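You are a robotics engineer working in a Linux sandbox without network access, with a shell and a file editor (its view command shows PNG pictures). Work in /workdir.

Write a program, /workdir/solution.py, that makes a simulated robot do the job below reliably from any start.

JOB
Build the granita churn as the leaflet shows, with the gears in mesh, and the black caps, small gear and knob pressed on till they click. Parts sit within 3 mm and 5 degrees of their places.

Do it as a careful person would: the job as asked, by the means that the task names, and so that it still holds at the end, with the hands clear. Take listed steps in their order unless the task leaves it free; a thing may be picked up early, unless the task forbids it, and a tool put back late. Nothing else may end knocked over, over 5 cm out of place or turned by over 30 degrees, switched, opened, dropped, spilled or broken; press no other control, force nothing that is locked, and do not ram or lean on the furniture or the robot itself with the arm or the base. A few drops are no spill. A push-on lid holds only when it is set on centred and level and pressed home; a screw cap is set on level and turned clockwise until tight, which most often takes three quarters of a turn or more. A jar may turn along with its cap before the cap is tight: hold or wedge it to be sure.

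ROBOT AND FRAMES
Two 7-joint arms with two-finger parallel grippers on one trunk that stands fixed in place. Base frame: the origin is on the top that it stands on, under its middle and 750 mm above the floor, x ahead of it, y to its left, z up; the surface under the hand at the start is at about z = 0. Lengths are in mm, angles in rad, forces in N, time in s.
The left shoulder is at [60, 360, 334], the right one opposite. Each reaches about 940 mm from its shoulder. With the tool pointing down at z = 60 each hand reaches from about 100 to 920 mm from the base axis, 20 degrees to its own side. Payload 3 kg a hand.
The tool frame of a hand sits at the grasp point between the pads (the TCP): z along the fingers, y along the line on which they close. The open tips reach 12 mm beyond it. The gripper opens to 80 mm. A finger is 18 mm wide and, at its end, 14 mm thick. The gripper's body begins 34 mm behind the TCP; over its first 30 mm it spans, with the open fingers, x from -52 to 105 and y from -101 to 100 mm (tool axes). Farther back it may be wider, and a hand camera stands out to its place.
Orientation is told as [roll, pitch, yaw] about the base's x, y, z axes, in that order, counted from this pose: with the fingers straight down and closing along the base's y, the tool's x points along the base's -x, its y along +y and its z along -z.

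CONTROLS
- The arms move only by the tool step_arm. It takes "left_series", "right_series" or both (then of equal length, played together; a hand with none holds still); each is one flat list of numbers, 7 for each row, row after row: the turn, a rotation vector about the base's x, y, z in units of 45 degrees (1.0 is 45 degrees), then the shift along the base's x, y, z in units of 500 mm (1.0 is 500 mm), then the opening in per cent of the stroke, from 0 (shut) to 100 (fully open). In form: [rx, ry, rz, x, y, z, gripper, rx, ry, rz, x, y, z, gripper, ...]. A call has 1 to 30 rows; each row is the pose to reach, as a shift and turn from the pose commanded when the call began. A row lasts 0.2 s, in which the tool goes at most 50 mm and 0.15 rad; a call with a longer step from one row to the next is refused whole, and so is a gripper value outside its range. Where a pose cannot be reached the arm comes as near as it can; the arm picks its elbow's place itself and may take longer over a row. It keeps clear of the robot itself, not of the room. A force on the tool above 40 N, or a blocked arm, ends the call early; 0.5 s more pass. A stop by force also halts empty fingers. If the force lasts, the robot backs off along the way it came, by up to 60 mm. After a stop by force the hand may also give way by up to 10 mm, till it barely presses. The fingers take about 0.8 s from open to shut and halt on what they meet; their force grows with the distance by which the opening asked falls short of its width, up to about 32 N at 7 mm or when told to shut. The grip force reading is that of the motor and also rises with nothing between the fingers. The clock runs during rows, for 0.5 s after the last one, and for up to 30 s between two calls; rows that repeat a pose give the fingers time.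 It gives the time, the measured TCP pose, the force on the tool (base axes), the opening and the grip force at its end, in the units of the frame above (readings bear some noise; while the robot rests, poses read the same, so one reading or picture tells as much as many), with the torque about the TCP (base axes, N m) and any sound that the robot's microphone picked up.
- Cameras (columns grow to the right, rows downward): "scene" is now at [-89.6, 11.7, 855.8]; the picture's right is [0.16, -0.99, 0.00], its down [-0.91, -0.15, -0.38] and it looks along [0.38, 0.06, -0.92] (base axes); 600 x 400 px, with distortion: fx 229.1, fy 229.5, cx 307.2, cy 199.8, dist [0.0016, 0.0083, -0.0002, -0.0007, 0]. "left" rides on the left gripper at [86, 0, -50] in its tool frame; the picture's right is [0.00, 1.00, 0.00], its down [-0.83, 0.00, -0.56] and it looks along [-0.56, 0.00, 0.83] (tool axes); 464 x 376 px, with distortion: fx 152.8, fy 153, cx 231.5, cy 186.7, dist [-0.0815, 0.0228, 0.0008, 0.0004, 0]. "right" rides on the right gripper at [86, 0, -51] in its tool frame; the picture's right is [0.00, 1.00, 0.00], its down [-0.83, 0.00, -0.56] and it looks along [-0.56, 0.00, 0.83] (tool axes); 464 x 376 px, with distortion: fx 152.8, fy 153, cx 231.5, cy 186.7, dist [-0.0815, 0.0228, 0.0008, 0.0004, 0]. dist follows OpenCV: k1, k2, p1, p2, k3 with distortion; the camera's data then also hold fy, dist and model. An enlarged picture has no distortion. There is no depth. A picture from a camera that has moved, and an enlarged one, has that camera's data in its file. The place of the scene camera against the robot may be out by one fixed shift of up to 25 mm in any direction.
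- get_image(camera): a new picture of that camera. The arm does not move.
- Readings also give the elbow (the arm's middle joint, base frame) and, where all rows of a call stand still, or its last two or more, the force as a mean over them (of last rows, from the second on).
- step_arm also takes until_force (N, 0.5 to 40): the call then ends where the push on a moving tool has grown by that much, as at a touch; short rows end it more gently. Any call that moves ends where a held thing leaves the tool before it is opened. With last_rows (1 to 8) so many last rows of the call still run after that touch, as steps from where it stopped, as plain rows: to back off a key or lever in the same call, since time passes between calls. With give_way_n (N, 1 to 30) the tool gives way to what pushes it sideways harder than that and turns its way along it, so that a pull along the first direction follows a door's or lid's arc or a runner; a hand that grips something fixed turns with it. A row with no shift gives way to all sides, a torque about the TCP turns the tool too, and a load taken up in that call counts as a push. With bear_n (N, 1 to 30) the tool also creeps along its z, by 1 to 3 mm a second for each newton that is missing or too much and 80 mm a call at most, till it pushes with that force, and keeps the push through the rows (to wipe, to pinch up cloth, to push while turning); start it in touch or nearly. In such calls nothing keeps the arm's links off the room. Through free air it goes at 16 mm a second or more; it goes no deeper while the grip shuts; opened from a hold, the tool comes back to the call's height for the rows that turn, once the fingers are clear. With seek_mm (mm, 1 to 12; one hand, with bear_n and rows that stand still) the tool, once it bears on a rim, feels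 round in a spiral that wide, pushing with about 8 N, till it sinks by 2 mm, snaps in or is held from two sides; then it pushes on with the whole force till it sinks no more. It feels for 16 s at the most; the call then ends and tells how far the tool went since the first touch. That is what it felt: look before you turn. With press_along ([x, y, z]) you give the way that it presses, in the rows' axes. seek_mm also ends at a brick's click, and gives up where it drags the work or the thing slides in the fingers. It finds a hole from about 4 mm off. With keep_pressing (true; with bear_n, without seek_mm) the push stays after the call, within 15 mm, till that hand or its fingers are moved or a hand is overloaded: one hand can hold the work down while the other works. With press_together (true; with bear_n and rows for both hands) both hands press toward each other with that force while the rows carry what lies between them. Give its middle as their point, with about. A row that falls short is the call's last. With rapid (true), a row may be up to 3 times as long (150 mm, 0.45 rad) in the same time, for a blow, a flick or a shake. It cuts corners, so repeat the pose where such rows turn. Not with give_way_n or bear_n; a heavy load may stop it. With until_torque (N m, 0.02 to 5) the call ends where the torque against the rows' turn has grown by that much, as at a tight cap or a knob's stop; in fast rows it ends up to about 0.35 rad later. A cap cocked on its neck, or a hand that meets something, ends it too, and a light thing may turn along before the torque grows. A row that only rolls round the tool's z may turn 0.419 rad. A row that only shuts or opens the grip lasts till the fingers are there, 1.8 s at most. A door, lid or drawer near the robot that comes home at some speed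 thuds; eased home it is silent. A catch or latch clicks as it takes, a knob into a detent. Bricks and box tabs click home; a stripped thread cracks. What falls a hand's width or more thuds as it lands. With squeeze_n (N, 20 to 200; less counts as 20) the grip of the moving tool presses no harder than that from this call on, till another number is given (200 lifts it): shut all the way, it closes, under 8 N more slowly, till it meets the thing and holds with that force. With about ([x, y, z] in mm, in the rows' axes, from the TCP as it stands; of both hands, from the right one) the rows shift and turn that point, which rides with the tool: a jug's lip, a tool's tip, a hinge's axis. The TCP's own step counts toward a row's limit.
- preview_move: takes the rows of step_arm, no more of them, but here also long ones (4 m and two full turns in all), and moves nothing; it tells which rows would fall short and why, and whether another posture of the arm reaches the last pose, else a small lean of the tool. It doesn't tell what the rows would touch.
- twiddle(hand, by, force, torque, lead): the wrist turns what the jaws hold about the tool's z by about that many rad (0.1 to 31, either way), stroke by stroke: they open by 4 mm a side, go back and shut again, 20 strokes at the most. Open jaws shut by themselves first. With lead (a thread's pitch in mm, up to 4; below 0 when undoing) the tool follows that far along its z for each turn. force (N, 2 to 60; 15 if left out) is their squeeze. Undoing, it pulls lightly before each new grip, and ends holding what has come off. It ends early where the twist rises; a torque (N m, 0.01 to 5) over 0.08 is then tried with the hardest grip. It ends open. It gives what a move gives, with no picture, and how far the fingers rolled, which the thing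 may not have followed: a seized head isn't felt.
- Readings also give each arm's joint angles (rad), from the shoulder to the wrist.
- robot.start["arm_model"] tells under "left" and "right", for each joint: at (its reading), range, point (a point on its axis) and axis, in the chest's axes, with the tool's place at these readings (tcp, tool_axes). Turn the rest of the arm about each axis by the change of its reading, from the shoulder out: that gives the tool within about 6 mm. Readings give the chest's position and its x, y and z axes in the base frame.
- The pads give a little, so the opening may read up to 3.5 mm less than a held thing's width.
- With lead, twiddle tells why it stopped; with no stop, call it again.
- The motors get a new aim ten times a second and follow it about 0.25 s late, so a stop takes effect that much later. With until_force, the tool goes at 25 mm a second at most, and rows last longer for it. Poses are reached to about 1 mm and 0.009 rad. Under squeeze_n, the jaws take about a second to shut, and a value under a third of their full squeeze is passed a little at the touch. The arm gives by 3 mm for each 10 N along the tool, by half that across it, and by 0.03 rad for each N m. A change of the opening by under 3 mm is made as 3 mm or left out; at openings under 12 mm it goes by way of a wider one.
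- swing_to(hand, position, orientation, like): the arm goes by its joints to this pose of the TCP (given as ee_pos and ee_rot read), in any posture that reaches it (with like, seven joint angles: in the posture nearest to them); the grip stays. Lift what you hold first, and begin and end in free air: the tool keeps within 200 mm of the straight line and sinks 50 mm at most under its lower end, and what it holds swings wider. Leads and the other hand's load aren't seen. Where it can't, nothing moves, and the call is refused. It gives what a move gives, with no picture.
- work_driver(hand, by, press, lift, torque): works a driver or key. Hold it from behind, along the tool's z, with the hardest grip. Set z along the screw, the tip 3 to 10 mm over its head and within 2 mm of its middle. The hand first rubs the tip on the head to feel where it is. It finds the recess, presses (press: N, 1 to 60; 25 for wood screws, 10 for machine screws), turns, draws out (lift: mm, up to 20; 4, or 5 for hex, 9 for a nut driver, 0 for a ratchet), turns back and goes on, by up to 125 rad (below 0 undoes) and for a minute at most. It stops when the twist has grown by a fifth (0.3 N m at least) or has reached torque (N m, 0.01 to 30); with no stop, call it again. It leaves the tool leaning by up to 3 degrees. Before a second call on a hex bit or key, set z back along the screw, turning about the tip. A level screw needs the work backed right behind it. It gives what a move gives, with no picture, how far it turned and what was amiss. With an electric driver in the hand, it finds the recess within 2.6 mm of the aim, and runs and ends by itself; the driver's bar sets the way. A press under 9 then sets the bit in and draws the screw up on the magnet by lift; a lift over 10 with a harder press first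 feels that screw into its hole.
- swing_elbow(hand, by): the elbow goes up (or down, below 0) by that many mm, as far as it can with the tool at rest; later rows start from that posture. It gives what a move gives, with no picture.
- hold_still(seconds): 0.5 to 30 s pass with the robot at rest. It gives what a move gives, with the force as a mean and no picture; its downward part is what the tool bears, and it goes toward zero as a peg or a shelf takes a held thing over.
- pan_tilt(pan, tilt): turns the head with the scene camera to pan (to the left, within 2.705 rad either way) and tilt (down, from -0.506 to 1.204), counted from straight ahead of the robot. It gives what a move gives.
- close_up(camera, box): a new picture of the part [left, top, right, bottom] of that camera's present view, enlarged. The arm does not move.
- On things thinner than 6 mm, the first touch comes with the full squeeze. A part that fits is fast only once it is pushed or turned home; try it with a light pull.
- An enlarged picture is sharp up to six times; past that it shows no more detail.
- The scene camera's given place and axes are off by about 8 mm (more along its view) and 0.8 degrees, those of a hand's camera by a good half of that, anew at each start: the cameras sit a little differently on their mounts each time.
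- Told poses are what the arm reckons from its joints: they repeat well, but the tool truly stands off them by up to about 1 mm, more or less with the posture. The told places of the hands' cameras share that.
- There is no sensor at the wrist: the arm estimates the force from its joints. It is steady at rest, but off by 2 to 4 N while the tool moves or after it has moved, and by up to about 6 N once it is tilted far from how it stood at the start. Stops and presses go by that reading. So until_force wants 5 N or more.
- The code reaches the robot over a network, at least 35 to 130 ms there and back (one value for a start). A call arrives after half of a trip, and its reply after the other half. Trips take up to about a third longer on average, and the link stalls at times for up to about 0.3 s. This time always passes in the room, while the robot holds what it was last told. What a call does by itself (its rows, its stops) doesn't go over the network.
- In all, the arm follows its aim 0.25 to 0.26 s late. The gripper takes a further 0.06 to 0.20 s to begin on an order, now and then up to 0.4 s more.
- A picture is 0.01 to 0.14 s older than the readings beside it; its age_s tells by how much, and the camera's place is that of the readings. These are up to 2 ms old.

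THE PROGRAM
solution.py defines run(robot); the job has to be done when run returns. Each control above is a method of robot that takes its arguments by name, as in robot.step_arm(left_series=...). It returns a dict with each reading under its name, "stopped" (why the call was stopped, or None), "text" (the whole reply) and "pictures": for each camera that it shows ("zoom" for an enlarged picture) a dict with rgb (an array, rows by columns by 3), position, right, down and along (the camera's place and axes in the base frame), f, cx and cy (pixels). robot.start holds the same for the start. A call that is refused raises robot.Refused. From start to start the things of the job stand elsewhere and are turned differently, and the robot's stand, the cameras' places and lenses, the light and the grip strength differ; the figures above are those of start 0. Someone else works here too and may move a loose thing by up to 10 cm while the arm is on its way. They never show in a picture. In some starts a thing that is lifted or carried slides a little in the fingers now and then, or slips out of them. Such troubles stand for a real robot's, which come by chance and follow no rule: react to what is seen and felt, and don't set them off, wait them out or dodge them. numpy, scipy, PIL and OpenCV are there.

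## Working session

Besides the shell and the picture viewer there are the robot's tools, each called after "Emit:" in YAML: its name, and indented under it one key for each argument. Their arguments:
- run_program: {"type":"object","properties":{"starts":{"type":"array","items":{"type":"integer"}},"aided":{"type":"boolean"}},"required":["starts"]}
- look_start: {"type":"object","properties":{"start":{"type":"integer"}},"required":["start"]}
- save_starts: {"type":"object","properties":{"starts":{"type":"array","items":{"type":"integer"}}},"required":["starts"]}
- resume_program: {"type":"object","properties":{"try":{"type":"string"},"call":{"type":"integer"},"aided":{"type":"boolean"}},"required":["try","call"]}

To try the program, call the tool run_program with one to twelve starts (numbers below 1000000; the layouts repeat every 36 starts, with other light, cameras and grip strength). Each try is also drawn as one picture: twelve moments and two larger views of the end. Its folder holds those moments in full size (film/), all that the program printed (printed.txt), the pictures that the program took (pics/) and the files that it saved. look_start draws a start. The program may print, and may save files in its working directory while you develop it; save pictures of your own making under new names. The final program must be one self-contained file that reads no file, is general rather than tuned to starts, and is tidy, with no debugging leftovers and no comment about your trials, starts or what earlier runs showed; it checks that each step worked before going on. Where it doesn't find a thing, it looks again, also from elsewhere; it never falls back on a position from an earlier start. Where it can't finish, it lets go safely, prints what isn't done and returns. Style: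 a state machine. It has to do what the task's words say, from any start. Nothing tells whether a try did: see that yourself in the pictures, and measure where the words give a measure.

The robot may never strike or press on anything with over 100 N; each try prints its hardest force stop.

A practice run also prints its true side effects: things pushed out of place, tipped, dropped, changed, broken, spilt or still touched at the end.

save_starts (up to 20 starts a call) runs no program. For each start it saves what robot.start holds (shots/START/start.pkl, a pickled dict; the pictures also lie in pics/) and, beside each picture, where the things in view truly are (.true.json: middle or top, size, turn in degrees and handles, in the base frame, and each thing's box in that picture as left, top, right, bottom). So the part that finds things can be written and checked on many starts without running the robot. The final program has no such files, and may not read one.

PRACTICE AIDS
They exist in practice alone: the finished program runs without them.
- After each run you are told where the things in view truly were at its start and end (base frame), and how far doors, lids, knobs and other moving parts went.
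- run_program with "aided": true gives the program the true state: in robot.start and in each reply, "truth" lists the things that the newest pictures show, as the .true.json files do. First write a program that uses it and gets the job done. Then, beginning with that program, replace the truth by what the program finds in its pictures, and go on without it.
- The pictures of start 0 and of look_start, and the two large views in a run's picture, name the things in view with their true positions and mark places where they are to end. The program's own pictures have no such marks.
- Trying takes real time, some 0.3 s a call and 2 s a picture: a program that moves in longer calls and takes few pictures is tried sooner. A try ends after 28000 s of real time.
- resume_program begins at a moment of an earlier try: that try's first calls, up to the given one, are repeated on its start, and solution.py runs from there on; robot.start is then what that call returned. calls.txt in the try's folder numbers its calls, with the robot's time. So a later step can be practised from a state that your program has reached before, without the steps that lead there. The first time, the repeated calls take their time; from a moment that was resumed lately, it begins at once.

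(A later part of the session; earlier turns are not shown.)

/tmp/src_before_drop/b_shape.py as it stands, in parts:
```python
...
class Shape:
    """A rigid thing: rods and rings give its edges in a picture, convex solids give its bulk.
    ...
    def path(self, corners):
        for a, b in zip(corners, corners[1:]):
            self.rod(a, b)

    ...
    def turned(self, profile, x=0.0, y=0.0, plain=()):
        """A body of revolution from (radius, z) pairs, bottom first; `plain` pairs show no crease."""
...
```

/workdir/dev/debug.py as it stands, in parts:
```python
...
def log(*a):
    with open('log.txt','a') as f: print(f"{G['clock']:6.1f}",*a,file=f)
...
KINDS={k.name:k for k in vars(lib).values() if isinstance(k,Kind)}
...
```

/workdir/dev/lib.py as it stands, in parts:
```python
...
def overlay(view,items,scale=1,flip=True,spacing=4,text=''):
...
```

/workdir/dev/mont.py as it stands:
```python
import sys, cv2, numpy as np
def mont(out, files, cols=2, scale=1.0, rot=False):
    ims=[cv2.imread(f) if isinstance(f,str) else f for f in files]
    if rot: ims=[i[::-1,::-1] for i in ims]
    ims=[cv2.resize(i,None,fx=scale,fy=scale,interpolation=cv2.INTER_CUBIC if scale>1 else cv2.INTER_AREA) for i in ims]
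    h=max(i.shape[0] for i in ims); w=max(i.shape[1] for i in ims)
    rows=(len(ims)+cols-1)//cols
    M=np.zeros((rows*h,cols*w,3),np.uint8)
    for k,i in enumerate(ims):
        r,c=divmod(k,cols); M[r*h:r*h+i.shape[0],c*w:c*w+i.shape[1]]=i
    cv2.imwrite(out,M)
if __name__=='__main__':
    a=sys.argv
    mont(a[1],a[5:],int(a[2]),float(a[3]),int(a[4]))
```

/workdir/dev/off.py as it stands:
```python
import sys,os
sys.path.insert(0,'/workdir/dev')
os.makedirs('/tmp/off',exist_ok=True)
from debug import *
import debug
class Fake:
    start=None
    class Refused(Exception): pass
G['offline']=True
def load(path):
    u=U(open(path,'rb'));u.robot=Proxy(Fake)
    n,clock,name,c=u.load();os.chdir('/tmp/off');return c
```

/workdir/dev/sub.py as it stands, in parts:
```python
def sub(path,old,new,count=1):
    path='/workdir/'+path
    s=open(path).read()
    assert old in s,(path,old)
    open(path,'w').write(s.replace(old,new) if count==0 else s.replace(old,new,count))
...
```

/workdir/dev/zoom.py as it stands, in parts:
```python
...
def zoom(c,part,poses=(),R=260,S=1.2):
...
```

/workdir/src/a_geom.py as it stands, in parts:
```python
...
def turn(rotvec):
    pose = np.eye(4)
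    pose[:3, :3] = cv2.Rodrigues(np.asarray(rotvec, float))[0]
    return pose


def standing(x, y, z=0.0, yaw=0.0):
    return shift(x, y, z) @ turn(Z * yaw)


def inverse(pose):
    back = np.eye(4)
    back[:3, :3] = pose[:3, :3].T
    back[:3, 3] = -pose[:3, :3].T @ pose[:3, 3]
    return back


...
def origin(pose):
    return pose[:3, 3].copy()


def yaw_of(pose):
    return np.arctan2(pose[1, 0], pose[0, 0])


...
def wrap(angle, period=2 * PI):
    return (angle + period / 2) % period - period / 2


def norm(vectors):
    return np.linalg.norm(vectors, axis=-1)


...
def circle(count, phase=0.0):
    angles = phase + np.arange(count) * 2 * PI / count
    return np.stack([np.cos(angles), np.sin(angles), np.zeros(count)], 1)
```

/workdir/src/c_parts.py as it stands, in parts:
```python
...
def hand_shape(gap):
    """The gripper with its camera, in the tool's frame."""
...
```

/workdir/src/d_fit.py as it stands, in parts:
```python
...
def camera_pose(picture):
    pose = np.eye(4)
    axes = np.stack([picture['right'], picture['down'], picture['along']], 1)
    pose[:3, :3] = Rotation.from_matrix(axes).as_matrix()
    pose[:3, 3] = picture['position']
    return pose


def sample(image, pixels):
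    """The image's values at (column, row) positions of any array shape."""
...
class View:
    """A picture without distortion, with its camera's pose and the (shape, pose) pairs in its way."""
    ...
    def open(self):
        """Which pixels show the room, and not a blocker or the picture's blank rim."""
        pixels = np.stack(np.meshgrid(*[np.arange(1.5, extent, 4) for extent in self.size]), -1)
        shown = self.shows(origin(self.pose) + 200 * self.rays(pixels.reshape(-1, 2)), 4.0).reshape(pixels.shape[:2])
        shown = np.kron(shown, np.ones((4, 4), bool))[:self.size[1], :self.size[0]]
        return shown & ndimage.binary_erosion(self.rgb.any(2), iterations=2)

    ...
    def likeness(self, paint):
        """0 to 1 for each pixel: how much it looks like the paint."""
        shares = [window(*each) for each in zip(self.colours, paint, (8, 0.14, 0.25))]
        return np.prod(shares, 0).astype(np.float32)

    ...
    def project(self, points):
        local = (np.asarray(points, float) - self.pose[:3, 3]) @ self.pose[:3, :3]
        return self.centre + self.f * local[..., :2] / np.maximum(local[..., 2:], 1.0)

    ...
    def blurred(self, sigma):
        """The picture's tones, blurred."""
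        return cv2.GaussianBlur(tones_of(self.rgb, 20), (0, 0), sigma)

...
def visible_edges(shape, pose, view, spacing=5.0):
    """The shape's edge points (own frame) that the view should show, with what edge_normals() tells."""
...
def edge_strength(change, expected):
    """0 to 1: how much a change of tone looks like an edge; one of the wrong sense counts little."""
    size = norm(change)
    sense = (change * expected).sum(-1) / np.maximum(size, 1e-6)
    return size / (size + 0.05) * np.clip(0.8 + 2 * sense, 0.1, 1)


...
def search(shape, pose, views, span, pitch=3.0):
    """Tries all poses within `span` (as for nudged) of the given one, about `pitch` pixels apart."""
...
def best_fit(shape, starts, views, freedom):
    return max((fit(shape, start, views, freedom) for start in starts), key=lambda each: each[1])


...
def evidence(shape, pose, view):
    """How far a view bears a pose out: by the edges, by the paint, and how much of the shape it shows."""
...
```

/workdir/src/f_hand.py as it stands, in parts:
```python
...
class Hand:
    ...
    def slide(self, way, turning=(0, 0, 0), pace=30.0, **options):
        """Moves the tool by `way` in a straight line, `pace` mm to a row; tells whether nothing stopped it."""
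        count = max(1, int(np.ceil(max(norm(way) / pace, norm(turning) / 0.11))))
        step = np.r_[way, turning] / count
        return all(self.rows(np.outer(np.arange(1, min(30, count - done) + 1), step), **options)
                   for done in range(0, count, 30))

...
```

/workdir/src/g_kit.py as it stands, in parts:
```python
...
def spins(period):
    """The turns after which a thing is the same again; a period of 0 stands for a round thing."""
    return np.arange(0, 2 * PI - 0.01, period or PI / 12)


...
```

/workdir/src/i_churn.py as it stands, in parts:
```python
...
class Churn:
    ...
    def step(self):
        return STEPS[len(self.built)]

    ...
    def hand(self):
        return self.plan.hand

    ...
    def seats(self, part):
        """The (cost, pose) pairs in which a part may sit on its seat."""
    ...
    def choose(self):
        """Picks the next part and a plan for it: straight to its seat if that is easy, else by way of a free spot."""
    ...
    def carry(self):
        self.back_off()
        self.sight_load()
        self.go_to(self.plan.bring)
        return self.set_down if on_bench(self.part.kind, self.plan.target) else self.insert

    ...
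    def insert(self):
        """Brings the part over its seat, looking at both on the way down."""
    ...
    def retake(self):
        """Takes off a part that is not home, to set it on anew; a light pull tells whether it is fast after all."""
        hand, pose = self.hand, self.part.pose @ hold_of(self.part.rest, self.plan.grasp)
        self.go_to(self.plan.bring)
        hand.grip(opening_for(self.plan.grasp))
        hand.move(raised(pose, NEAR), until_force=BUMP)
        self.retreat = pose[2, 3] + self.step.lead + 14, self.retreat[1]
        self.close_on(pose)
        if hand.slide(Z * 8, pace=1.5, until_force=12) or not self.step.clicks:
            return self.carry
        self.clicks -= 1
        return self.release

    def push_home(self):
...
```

```bash
cd /workdir; cat > /tmp/e1.py <<'E'
import sys;sys.path.insert(0,'/workdir/dev')
from sub import *
sub('src/i_churn.py','''        if hand.slide(Z * 8, pace=1.5, until_force=12) or not self.step.clicks:
            return self.carry
        self.clicks -= 1
        return self.release
''','''        if hand.slide(Z * 8, pace=1.5, until_force=12):
            return self.carry
        self.clicks -= self.step.clicks
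        return self.press
''')
E
python3 /tmp/e1.py; cd dev; cat > seat3.py <<'E'
from off import *
lib.fit=debug._fit
D=pickle.load(open('/workdir/dev/seats.pkl','rb'));S=LARGE_GEAR.shape
PIN=Shape(GREY);PIN.turned([(3, GEAR_THICKNESS), (3, 24), (2, 25.6)], CRANK_RADIUS, plain=(1,))
ims=[]
for name,P0,vs,truth in D:
    txt=name
    for d,p,tool,gap,others,w in vs:
        v=View(d,p,[(hand_shape(gap),tool)]+[(KINDS[k].shape,q) for k,q in others if norm(origin(q)-origin(P0))<250],w)
        P,s=best_fit(S,(P0,search(S,P0,[v],(2.5,2.5,2,0,0,PI/24))),[v],(1.5,1.5,1.5,0,0,.04))
        A=np.array([evidence(S,P@turn(Z*y),v)[0] for y in spins(PI/12)])
        v.blockers.append((S,P)) if 0 else 0
        E=np.array([evidence(PIN,P@turn(Z*y),v) for y in spins(PI/12)]);B=E[:,0]*np.sqrt(np.maximum(E[:,1],0));C=E[:,0]
        txt+=f' | s{s:.2f} d{np.degrees(wrap(yaw_of(P)-yaw_of(P0))):.0f}'+''.join(f' [{X_.argmax()} {X_[0]:.2f}/{X_[1:].max():.2f}]' for X_ in (A,B,C))
    print(txt)
E
timeout 570 python3 seat3.py
```

```text
037_start77 | s0.76 d-2 [1 0.76/0.78] [21 0.11/0.26] [21 0.27/0.43] | s0.83 d-2 [1 0.80/0.81] [0 0.30/0.28] [0 0.51/0.51]
037_start80 | s0.68 d-1 [22 0.70/0.73] [22 0.19/0.23] [22 0.30/0.50] | s0.73 d-2 [0 0.75/0.64] [0 0.63/0.15] [0 0.96/0.25]
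039_start73 | s0.65 d-2 [1 0.67/0.75] [1 0.08/0.34] [1 0.17/0.61] | s0.69 d-2 [1 0.70/0.75] [1 0.18/0.34] [2 0.29/0.53]
039_start74 | s0.66 d-0 [0 0.68/0.66] [0 0.13/0.08] [0 0.30/0.25] | s0.72 d-1 [0 0.73/0.65] [0 0.53/0.16] [0 0.84/0.28]
039_start89 | s0.68 d-1 [0 0.71/0.68] [0 0.11/0.08] [0 0.24/0.20] | s0.79 d-3 [0 0.81/0.75] [0 0.59/0.18] [0 0.90/0.53]
039_start89 | s0.72 d-1 [0 0.73/0.72] [22 0.11/0.15] [22 0.25/0.31]
039_start90 | s0.71 d0 [0 0.72/0.71] [0 0.12/0.06] [0 0.24/0.23] | s0.68 d-0 [0 0.68/0.63] [0 0.50/0.22] [0 0.75/0.39]
040_start105 | s0.76 d-0 [1 0.76/0.77] [1 0.14/0.24] [1 0.22/0.44] | s0.75 d-0 [0 0.76/0.75] [0 0.29/0.28] [23 0.43/0.46]
040_start82 | s0.63 d-1 [23 0.64/0.66] [0 0.13/0.10] [22 0.17/0.33] | s0.61 d1 [8 0.64/0.66] [7 0.15/0.20] [1 0.26/0.41]
040_start91 | s0.76 d-2 [18 0.79/0.79] [0 0.34/0.17] [18 0.44/0.61] | s0.69 d0 [0 0.71/0.69] [0 0.29/0.18] [15 0.45/0.46]
040_start93 | s0.63 d1 [4 0.66/0.68] [3 0.08/0.13] [22 0.15/0.29] | s0.70 d-0 [0 0.71/0.63] [0 0.54/0.20] [0 0.83/0.38]
043_start64 | s0.70 d-2 [1 0.72/0.73] [23 0.19/0.20] [23 0.25/0.41] | s0.61 d-2 [0 0.65/0.63] [0 0.30/0.17] [0 0.45/0.29]
043_start66 | s0.75 d-1 [23 0.76/0.76] [23 0.15/0.19] [23 0.32/0.37] | s0.67 d1 [2 0.68/0.68] [2 0.17/0.18] [2 0.28/0.32]
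043_start68 | s0.74 d-1 [22 0.77/0.77] [22 0.26/0.27] [22 0.36/0.54]
043_start71 | s0.53 d-0 [0 0.56/0.55] [0 0.49/0.40] [0 0.57/0.55]
044_start101 | s0.78 d-2 [23 0.78/0.79] [23 0.12/0.24] [23 0.24/0.45] | s0.71 d1 [1 0.71/0.73] [1 0.21/0.27] [1 0.40/0.42]
044_start123 | s0.76 d-2 [0 0.77/0.77] [0 0.20/0.17] [1 0.29/0.46] | s0.77 d-3 [0 0.78/0.73] [0 0.75/0.24] [0 0.89/0.60]
045_start147 | s0.69 d-1 [0 0.71/0.70] [0 0.25/0.16] [14 0.32/0.33] | s0.71 d1 [4 0.72/0.74] [4 0.25/0.26] [4 0.37/0.45]
045_start149 | s0.72 d2 [0 0.73/0.73] [0 0.40/0.28] [17 0.55/0.64] | s0.68 d4 [0 0.71/0.64] [0 0.56/0.16] [0 0.86/0.36]
045_start151 | s0.65 d1 [1 0.66/0.70] [1 0.04/0.25] [1 0.09/0.41] | s0.57 d2 [2 0.60/0.63] [1 0.15/0.17] [2 0.27/0.52]
045_start153 | s0.69 d0 [22 0.71/0.73] [0 0.14/0.09] [0 0.28/0.28] | s0.76 d-2 [0 0.77/0.71] [0 0.56/0.30] [0 0.82/0.51]
045_start155 | s0.77 d-1 [15 0.77/0.78] [1 0.17/0.18] [15 0.26/0.50] | s0.74 d2 [0 0.76/0.75] [1 0.30/0.35] [1 0.48/0.51]
045_start175 | s0.68 d-1 [16 0.70/0.75] [21 0.00/0.23] [14 0.04/0.48]
045_start175 | s0.68 d-5 [11 0.71/0.72] [23 0.12/0.23] [17 0.36/0.57] | s0.53 d-6 [21 0.56/0.58] [21 0.27/0.28] [21 0.42/0.49]
045_start175 | s0.69 d-2 [1 0.71/0.71] [0 0.31/0.07] [0 0.44/0.42] | s0.68 d-4 [0 0.71/0.64] [0 0.85/0.16] [0 0.87/0.39]
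```

```bash
cd /workdir/dev; cat > seat4.py <<'E'
from off import *
from mont import mont
lib.fit=debug._fit
D=pickle.load(open('/workdir/dev/seats.pkl','rb'));S=LARGE_GEAR.shape
def mk(P0,vs):
    return [View(d,p,[(hand_shape(gap),tool)]+[(KINDS[k].shape,q) for k,q in others if norm(origin(q)-origin(P0))<250],w) for d,p,tool,gap,others,w in vs]
if __name__=='__main__':
  ims=[]
  for name,P0,vs,truth in [D[i] for i in (0,2,7,8,12,19)]:
    for v in mk(P0,vs):
        P,s=best_fit(S,(P0,search(S,P0,[v],(2.5,2.5,2,0,0,PI/24))),[v],(1.5,1.5,1.5,0,0,.04))
        ims.append(overlay(v,[(S,P)],text=name+f' {s:.2f}'))
  mont('/tmp/a.png',ims,4,1)
E
timeout 570 python3 seat4.py
```

```text
(no output)
```

View /tmp/a.png

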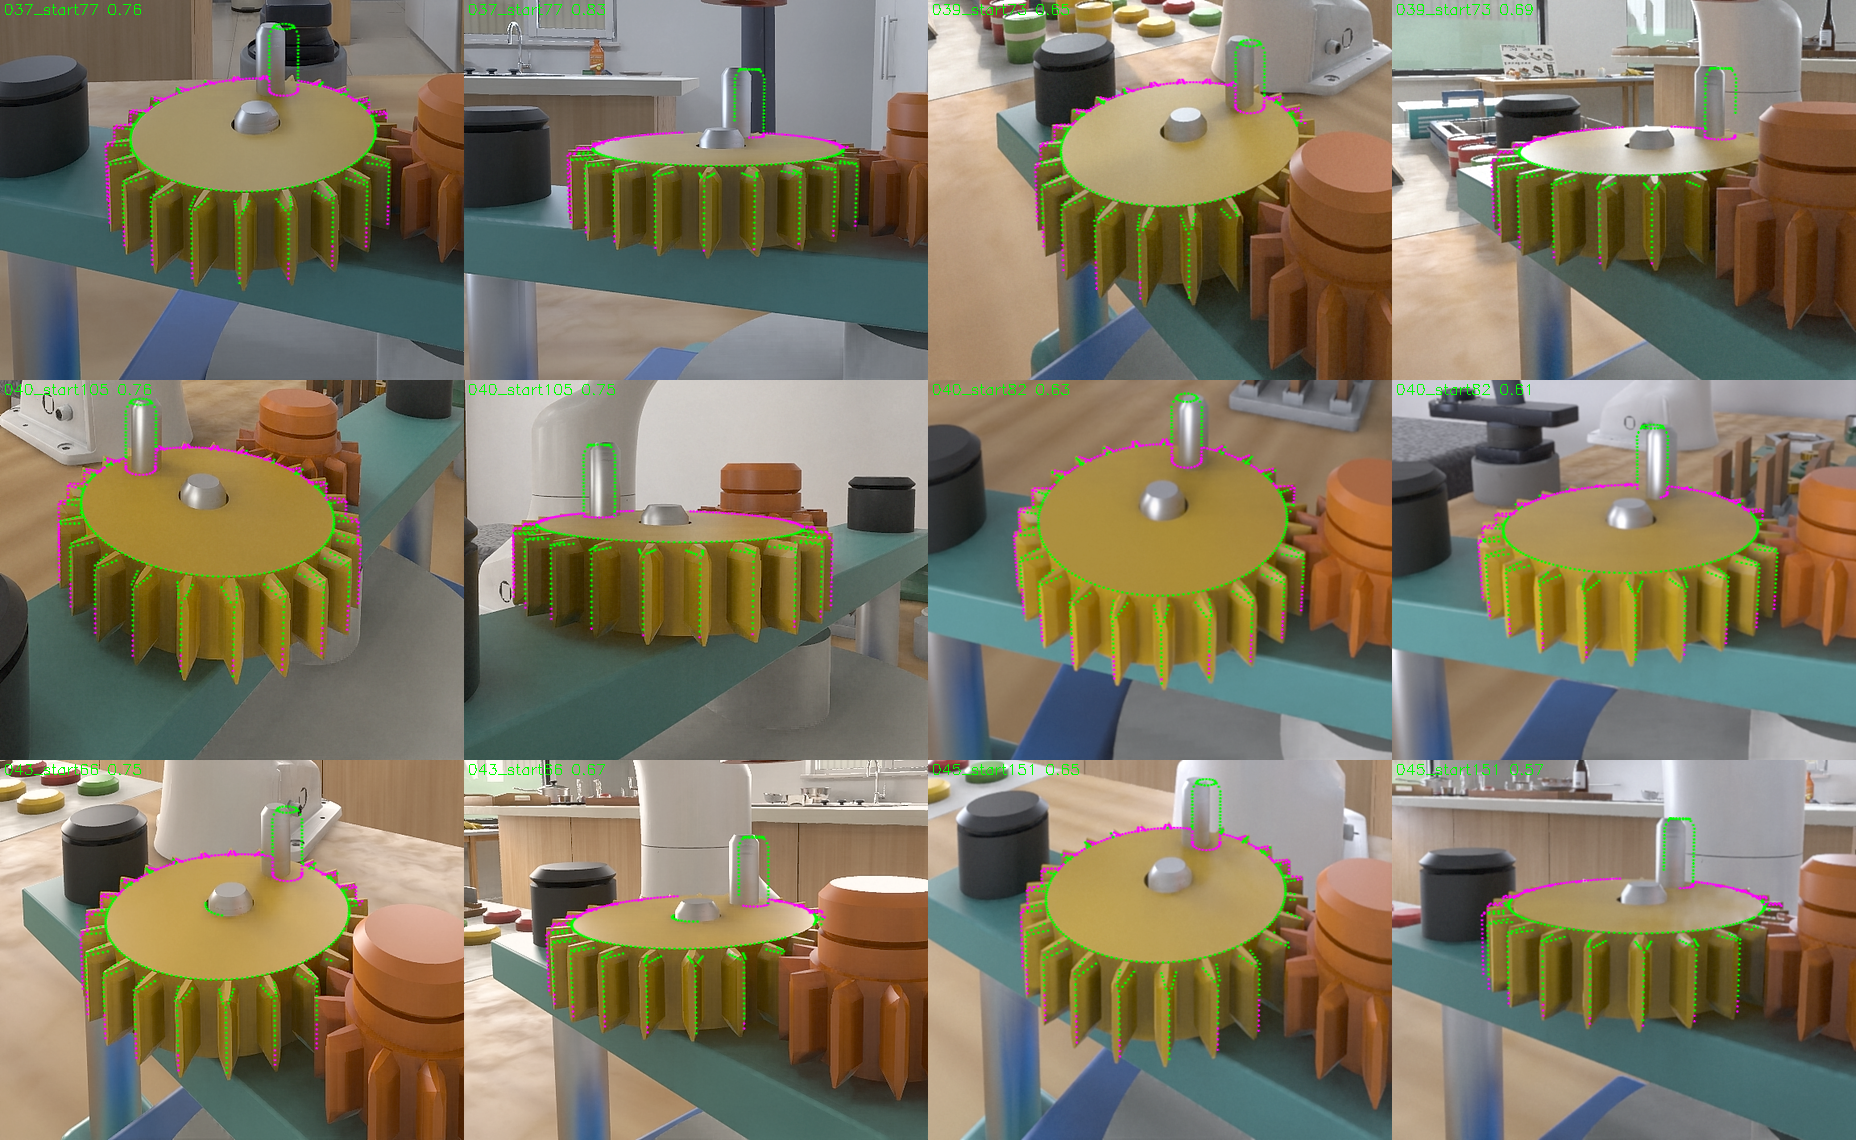

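```bash
cd /workdir/dev; cat > seat5.py <<'E'
from seat4 import *
PIN=Shape(GREY);PIN.turned([(3, GEAR_THICKNESS), (3, 24), (2, 25.6)], CRANK_RADIUS, plain=(1,))
def score(P,v,y):
    q=P@turn(Z*y);pts,n,e=visible_edges(PIN,q,v,3.0)
    if len(pts)<8: return 0,0
    px=v.project(carry(q,pts));I=v.blurred(1.0);ch=sample(I,px+n*1.0)-sample(I,px-n*1.0)
    skin=v.project(carry(q,[(CRANK_RADIUS+a,b,z) for a,b,_ in circle(8)*2 for z in (12.5,13.5,15,18,22)]))
    return edge_strength(ch,e).mean(),sample(v.likeness(GREY),skin).mean()
ims=[];ys=np.radians(np.arange(-180,180,1.))
for name,P0,vs,truth in D:
    txt=name
    for v in mk(P0,vs):
        P,s=best_fit(S,(P0,search(S,P0,[v],(2.5,2.5,2,0,0,PI/24))),[v],(1.5,1.5,1.5,0,0,.04))
        E=np.array([score(P,v,y) for y in ys]);B=E[:,0]*(0.3+E[:,1]);k=B.argmax();far=np.abs(wrap(ys-ys[k]))>.3
        txt+=f' | fit {np.degrees(wrap(yaw_of(P)-yaw_of(P0))):.0f} pin {np.degrees(ys[k]):.0f} {B[k]:.2f}/{B[far].max():.2f}@{np.degrees(ys[far][B[far].argmax()]):.0f}'
        ims.append(overlay(v,[(PIN,P@turn(Z*ys[k]))],text=name))
    if truth is not None:
        t=carry(inverse(P),truth);txt+=f'  true {np.degrees(np.arctan2(t[1],t[0])):.0f} r{norm(t[:2]):.1f}'
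    print(txt)
E
timeout 570 python3 seat5.py
```

```text
037_start77 | fit -2 pin 11 0.49/0.35@-13 | fit -2 pin 10 0.81/0.49@-8
037_start80 | fit -1 pin -5 0.51/0.25@-23 | fit -2 pin 0 0.85/0.35@23  true -1 r15.7
039_start73 | fit -2 pin 12 0.58/0.37@74 | fit -2 pin 12 0.79/0.61@69  true 5 r16.4
039_start74 | fit -0 pin -4 0.37/0.24@62 | fit -1 pin 0 0.68/0.38@20  true 3 r16.7
039_start89 | fit -1 pin -2 0.36/0.22@20 | fit -3 pin 0 0.72/0.38@24  true -2 r13.3
039_start89 | fit -1 pin -3 0.35/0.22@20  true -6 r13.2
039_start90 | fit 0 pin -4 0.31/0.16@-24 | fit -0 pin -1 0.55/0.38@-19  true -3 r15.5
040_start105 | fit -0 pin -6 0.50/0.28@-31 | fit -0 pin -6 0.63/0.45@14  true 3 r15.3
040_start82 | fit -1 pin -5 0.60/0.14@-164 | fit 1 pin -7 0.54/0.26@96  true -8 r16.6
040_start91 | fit -2 pin -6 0.65/0.39@12 | fit 0 pin -8 0.45/0.34@-31  true 1 r15.5
040_start93 | fit 1 pin -5 0.42/0.21@47 | fit -0 pin 0 0.72/0.38@25  true 2 r17.6
043_start64 | fit -2 pin -6 0.57/0.22@12 | fit -2 pin -3 0.73/0.41@-59  true 2 r16.1
043_start66 | fit -1 pin 11 0.41/0.26@-13 | fit 1 pin 9 0.67/0.29@30
043_start68 | fit -1 pin -4 0.65/0.32@-29
043_start71 | fit -0 pin -2 0.71/0.57@-58  true -1 r15.3
044_start101 | fit -2 pin 11 0.38/0.24@-13 | fit 1 pin 7 0.71/0.37@29
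044_start123 | fit -2 pin -4 0.44/0.31@38 | fit -3 pin 0 0.79/0.30@79  true 7 r17.0
045_start147 | fit -1 pin -4 0.72/0.53@64 | fit 1 pin -8 0.72/0.68@64  true -5 r18.3
045_start149 | fit 2 pin 7 0.63/0.28@-79 | fit 4 pin 0 0.78/0.45@22  true -3 r16.1
045_start151 | fit 1 pin 9 0.40/0.20@-17 | fit 2 pin 7 0.72/0.25@25  true -0 r17.6
045_start153 | fit 0 pin -5 0.35/0.15@17 | fit -2 pin 0 0.77/0.53@21  true -2 r15.4
045_start155 | fit -1 pin 10 0.60/0.16@34 | fit 2 pin 7 0.73/0.34@25
045_start175 | fit -1 pin -50 0.45/0.17@119
045_start175 | fit -5 pin -22 0.51/0.17@-4 | fit -6 pin -21 0.68/0.47@-47
045_start175 | fit -2 pin -5 0.49/0.16@14 | fit -4 pin 0 0.84/0.42@-40
```

```bash
cd /workdir/dev; cat > geardata.py <<'E'
from off import *
import json,re
from mont import mont
lib.fit=debug._fit
def pic(f):
    d=json.load(open(f[:-4]+'.json'));d['rgb']=cv2.imread(f)[...,::-1].copy();return d
def cases():
  for run in sorted(glob.glob('/workdir/runs/039*')+glob.glob('/workdir/runs/04[03-9]*')):
    if not os.path.exists(run+'/log.txt'): continue
    L=open(run+'/log.txt').read().split('\n')
    cks=sorted(glob.glob(run+'/ck/*choose.pkl'))
    try: c=load(cks[0])
    except Exception: continue
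    calls=[int(l.split()[0]) for l in open(run+'/calls.txt') if l.split() and l.split()[-1]=='close_up']
    zooms=sorted(glob.glob(run+'/pics/*zoom.png'),key=lambda f:int(os.path.basename(f).split('_')[0]))
    if len(zooms)!=len(calls): continue
    def view(j,h,gap):
        d=pic(zooms[j]);told=camera_pose(d);return (dict(rgb=d['rgb'],f=d['f'],cx=d['cx'],cy=d['cy']),told@h.correction,told@inverse(h.mount),gap,h.wood)
    I=[i for i,l in enumerate(L) if 'STATE approach 11' in l];J=[l for l in L if 'STATE check 11' in l];K=[l for l in L if 'STATE choose 12' in l]
    if not(I and J and K): continue
    i=I[-1];n=int(L[i].split()[-1]);h=c.hands[' left ' in L[i-1]]
    m=next(m for m in L[i+1:i+22] if 'settle' in m);x,y,a=[float(x) for x in re.search(r'at \[([^\]]*)\]',m)[1].split()]
    k=next(j for j,x_ in enumerate(calls) if x_>n)
    c2=load(run+f'/ck/{int(K[0].split()[-1]):04d}_choose.pkl');n=int(J[-1].split()[-1]);k2=next(j for j,x_ in enumerate(calls) if x_>n)
    yield run[-12:],standing(x,y,0,np.radians(a)),[view(k,h,80)],c2.built[-1].pose,[view(k2+1,h,80),view(k2+3,h,80)],[(p.kind.name,p.pose) for p in c2.built[:-1]]
if __name__=='__main__': D=list(cases());pickle.dump(D,open('/workdir/dev/gears.pkl','wb'));print(len(D))
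E
timeout 570 python3 geardata.py; cat > gear2.py <<'E'
from off import *
from mont import mont
lib.fit=debug._fit
D=pickle.load(open('/workdir/dev/gears.pkl','rb'));S=LARGE_GEAR.shape
def mk(vs,others=()): return [View(d,p,[(hand_shape(gap),tool)]+[(KINDS[k].shape,q) for k,q in others],w) for d,p,tool,gap,w in vs]
PIN=Shape(GREY);PIN.turned([(3, GEAR_THICKNESS), (3, 24), (2, 25.6)], CRANK_RADIUS, plain=(1,))
def score(P,v,y):
    q=P@turn(Z*y);pts,n,e=visible_edges(PIN,q,v,3.0)
    if len(pts)<8: return 0,0
    px=v.project(carry(q,pts));I=v.blurred(1.0);ch=sample(I,px+n*1.0)-sample(I,px-n*1.0)
    skin=v.project(carry(q,[(CRANK_RADIUS+a,b,z) for a,b,_ in circle(8)*2 for z in (12.5,13.5,15,18,22)]))
    return edge_strength(ch,e).mean(),sample(v.likeness(GREY),skin).mean()
ys=np.radians(np.arange(-30,30,1.))
if __name__=='__main__':
  ims=[]
  for name,P1,v1,P2,v2,others in D:
    txt=name
    for P,vs in ((P1,mk(v1)),(P2,mk(v2,others))):
        for v in vs:
            E=np.array([score(P,v,y) for y in ys]);B=E[:,0]*(0.3+E[:,1]);txt+=f' {np.degrees(ys[B.argmax()]):.0f}({B.max():.2f})'
            if name[-2:] in('73','82','55','05'): ims.append(overlay(v,[(S,P)],text=name))
    print(txt,end=' | ')
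  mont('/tmp/a.png',ims[:12],3,1)
E
timeout 570 python3 gear2.py
```

```text
27
/039_start72 10(0.34) 11(0.45) -7(0.45) | /039_start73 3(0.21) 6(0.47) 9(0.35) | /039_start74 -8(0.36) -7(0.42) -5(0.29) | /039_start89 -21(0.47) -21(0.56) -6(0.33) | /039_start90 -5(0.32) 3(0.36) -4(0.36) | 040_start105 -5(0.23) 3(0.33) -4(0.37) | 040_start106 -8(0.43) -12(0.36) -6(0.34) | /040_start78 5(0.54) 11(0.31) 10(0.32) | /040_start82 -8(0.51) -16(0.50) -6(0.42) | /040_start91 -9(0.39) -8(0.50) -6(0.31) | /040_start93 -12(0.46) -6(0.48) -6(0.45) | /043_start63 1(0.36) 2(0.36) -4(0.43) | /043_start64 -4(0.50) 0(0.30) -6(0.40) | /043_start66 8(0.30) 13(0.29) 9(0.40) | /043_start68 -5(0.48) -5(0.35) -4(0.41) | /043_start71 -21(0.31) -12(0.46) -7(0.34) | 044_start101 12(0.32) 12(0.33) 10(0.40) | 044_start123 -7(0.36) -7(0.34) -6(0.27) | /044_start66 -6(0.32) 0(0.29) -5(0.47) | /044_start94 3(0.26) 0(0.40) -6(0.52) | 045_start147 -30(0.34) -8(0.38) -6(0.29) | 045_start149 -8(0.36) -5(0.53) 9(0.34) | 045_start151 8(0.26) 7(0.46) 10(0.33) | 045_start153 -8(0.37) -7(0.39) -5(0.29) | 045_start155 12(0.38) 11(0.30) 11(0.39) | 045_start157 -5(0.23) -21(0.47) -6(0.29) | 045_start175 0(0.38) 2(0.36) -6(0.32) | 
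```

View /tmp/a.png

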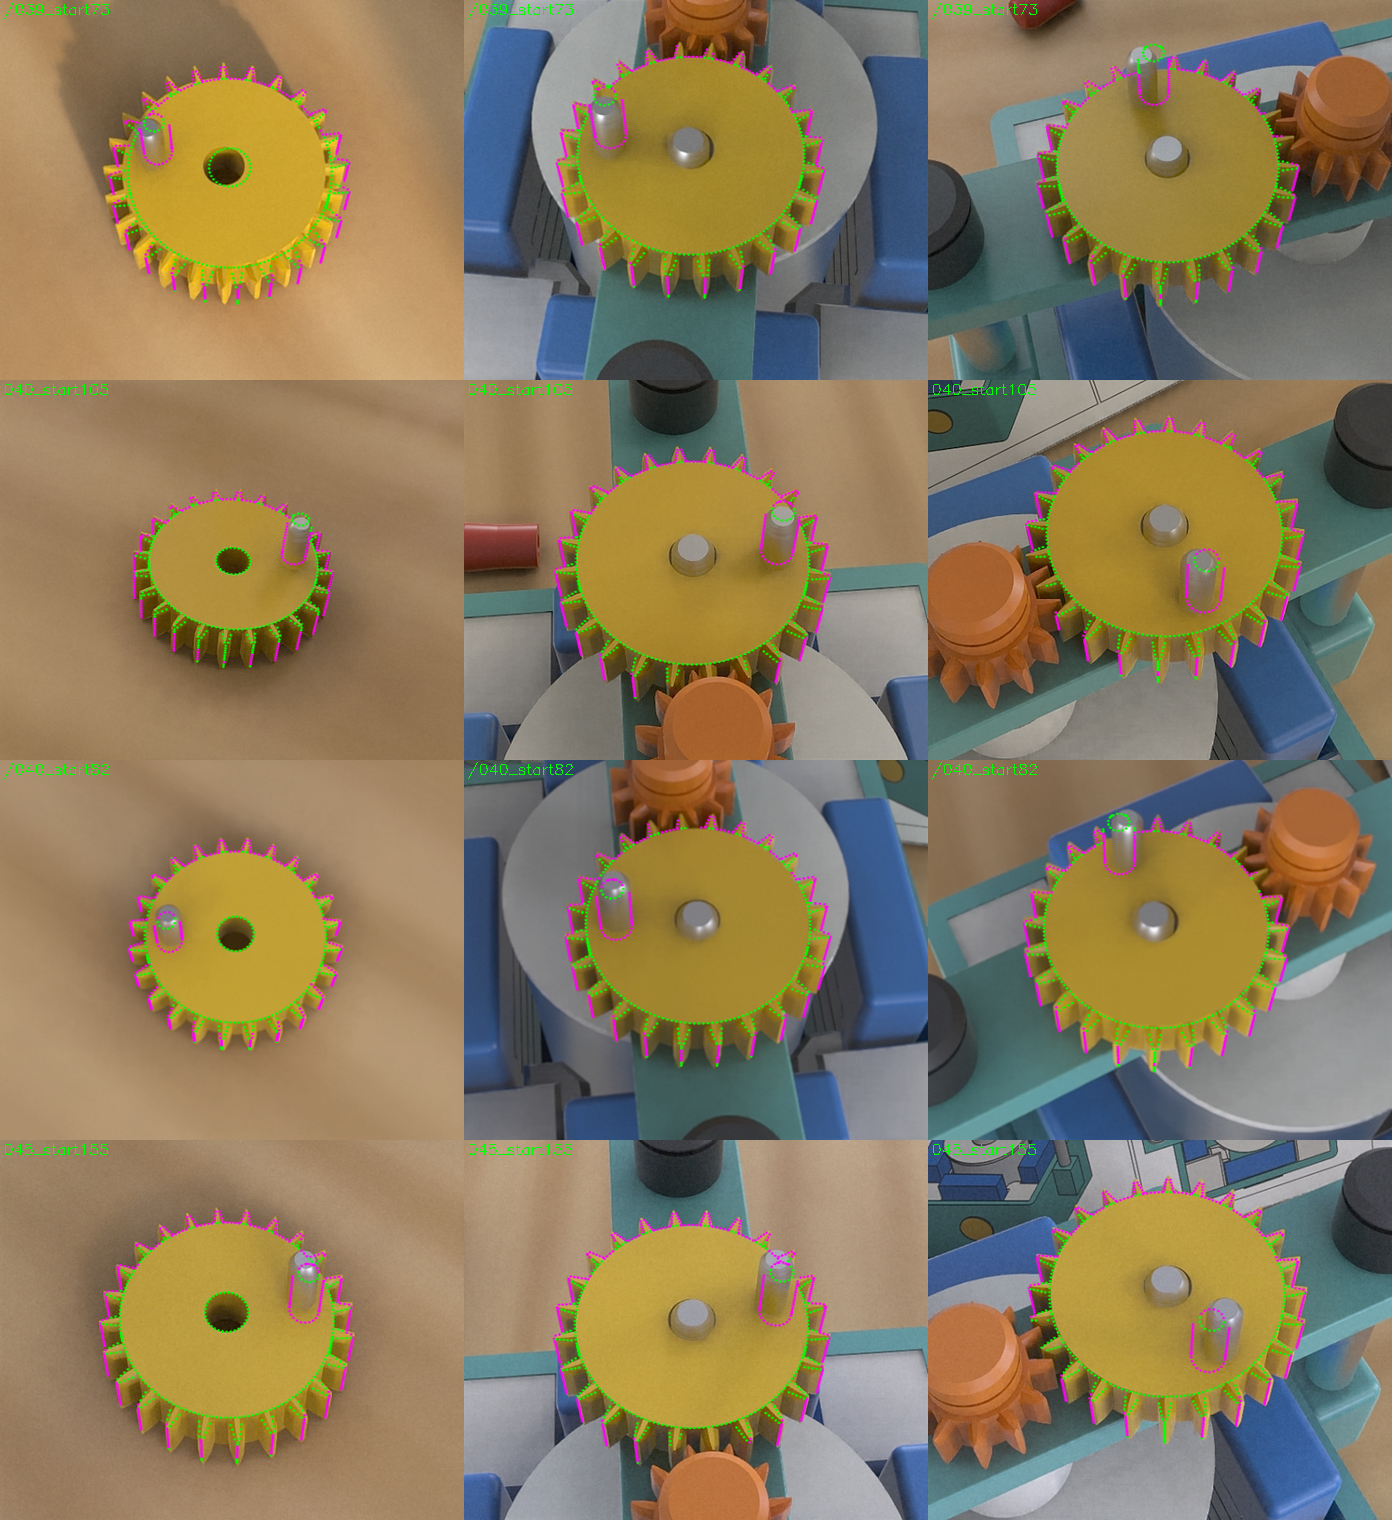

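```bash
cd /workdir/dev; cat > gear3.py <<'E'
from gear2 import *
import seat4
def pin(r,R,h,rt):
    s=Shape(GREY);s.turned([(r,12),(r,h-1.6),(rt,h)],R,plain=(1,));return s
cases=[]
for name,P1,v1,P2,v2,others in D:
    vs=mk(v2,others);E=np.array([score(P2,vs[1],y) for y in ys]);a=np.degrees(ys[(E[:,0]*(0.3+E[:,1])).argmax()])
    a=-5.7+15*round((a+5.7)/15);cases.append((P2@turn(Z*np.radians(a)),vs))
def val(s,da=0):
    t=[]
    for P,vs in cases:
        for v in vs:
            q=P@turn(Z*da);pts,n,e=visible_edges(s,q,v,3.0);px=v.project(carry(q,pts));I=v.blurred(1.0);t.append(edge_strength(sample(I,px+n)-sample(I,px-n),e).mean())
    return round(float(np.mean(t)),3)
print('r',[(r,val(pin(r,15.8,25.6,2))) for r in (2.4,2.6,2.8,3,3.2)])
print('R',[(R,val(pin(2.8,R,25.6,2))) for R in (15.2,15.5,15.8,16,16.2,16.5)])
print('h',[(h,val(pin(2.8,16,h,2))) for h in (24.5,25,25.5,26,26.5)])
print('rt',[(h,val(pin(2.8,16,25.5,h))) for h in (1.4,1.7,2,2.3)])
print('a',[(a,val(pin(2.8,16,25.5,2),np.radians(a))) for a in (-2,-1,0,1,2)])
E
timeout 570 python3 gear3.py
```

```text
r [(2.4, 0.525), (2.6, 0.552), (2.8, 0.571), (3, 0.576), (3.2, 0.561)]
R [(15.2, 0.561), (15.5, 0.585), (15.8, 0.571), (16, 0.546), (16.2, 0.514), (16.5, 0.464)]
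h [(24.5, 0.506), (25, 0.524), (25.5, 0.543), (26, 0.553), (26.5, 0.546)]
rt [(1.4, 0.511), (1.7, 0.527), (2, 0.543), (2.3, 0.563)]
a [(-2, 0.503), (-1, 0.533), (0, 0.543), (1, 0.538), (2, 0.521)]
```

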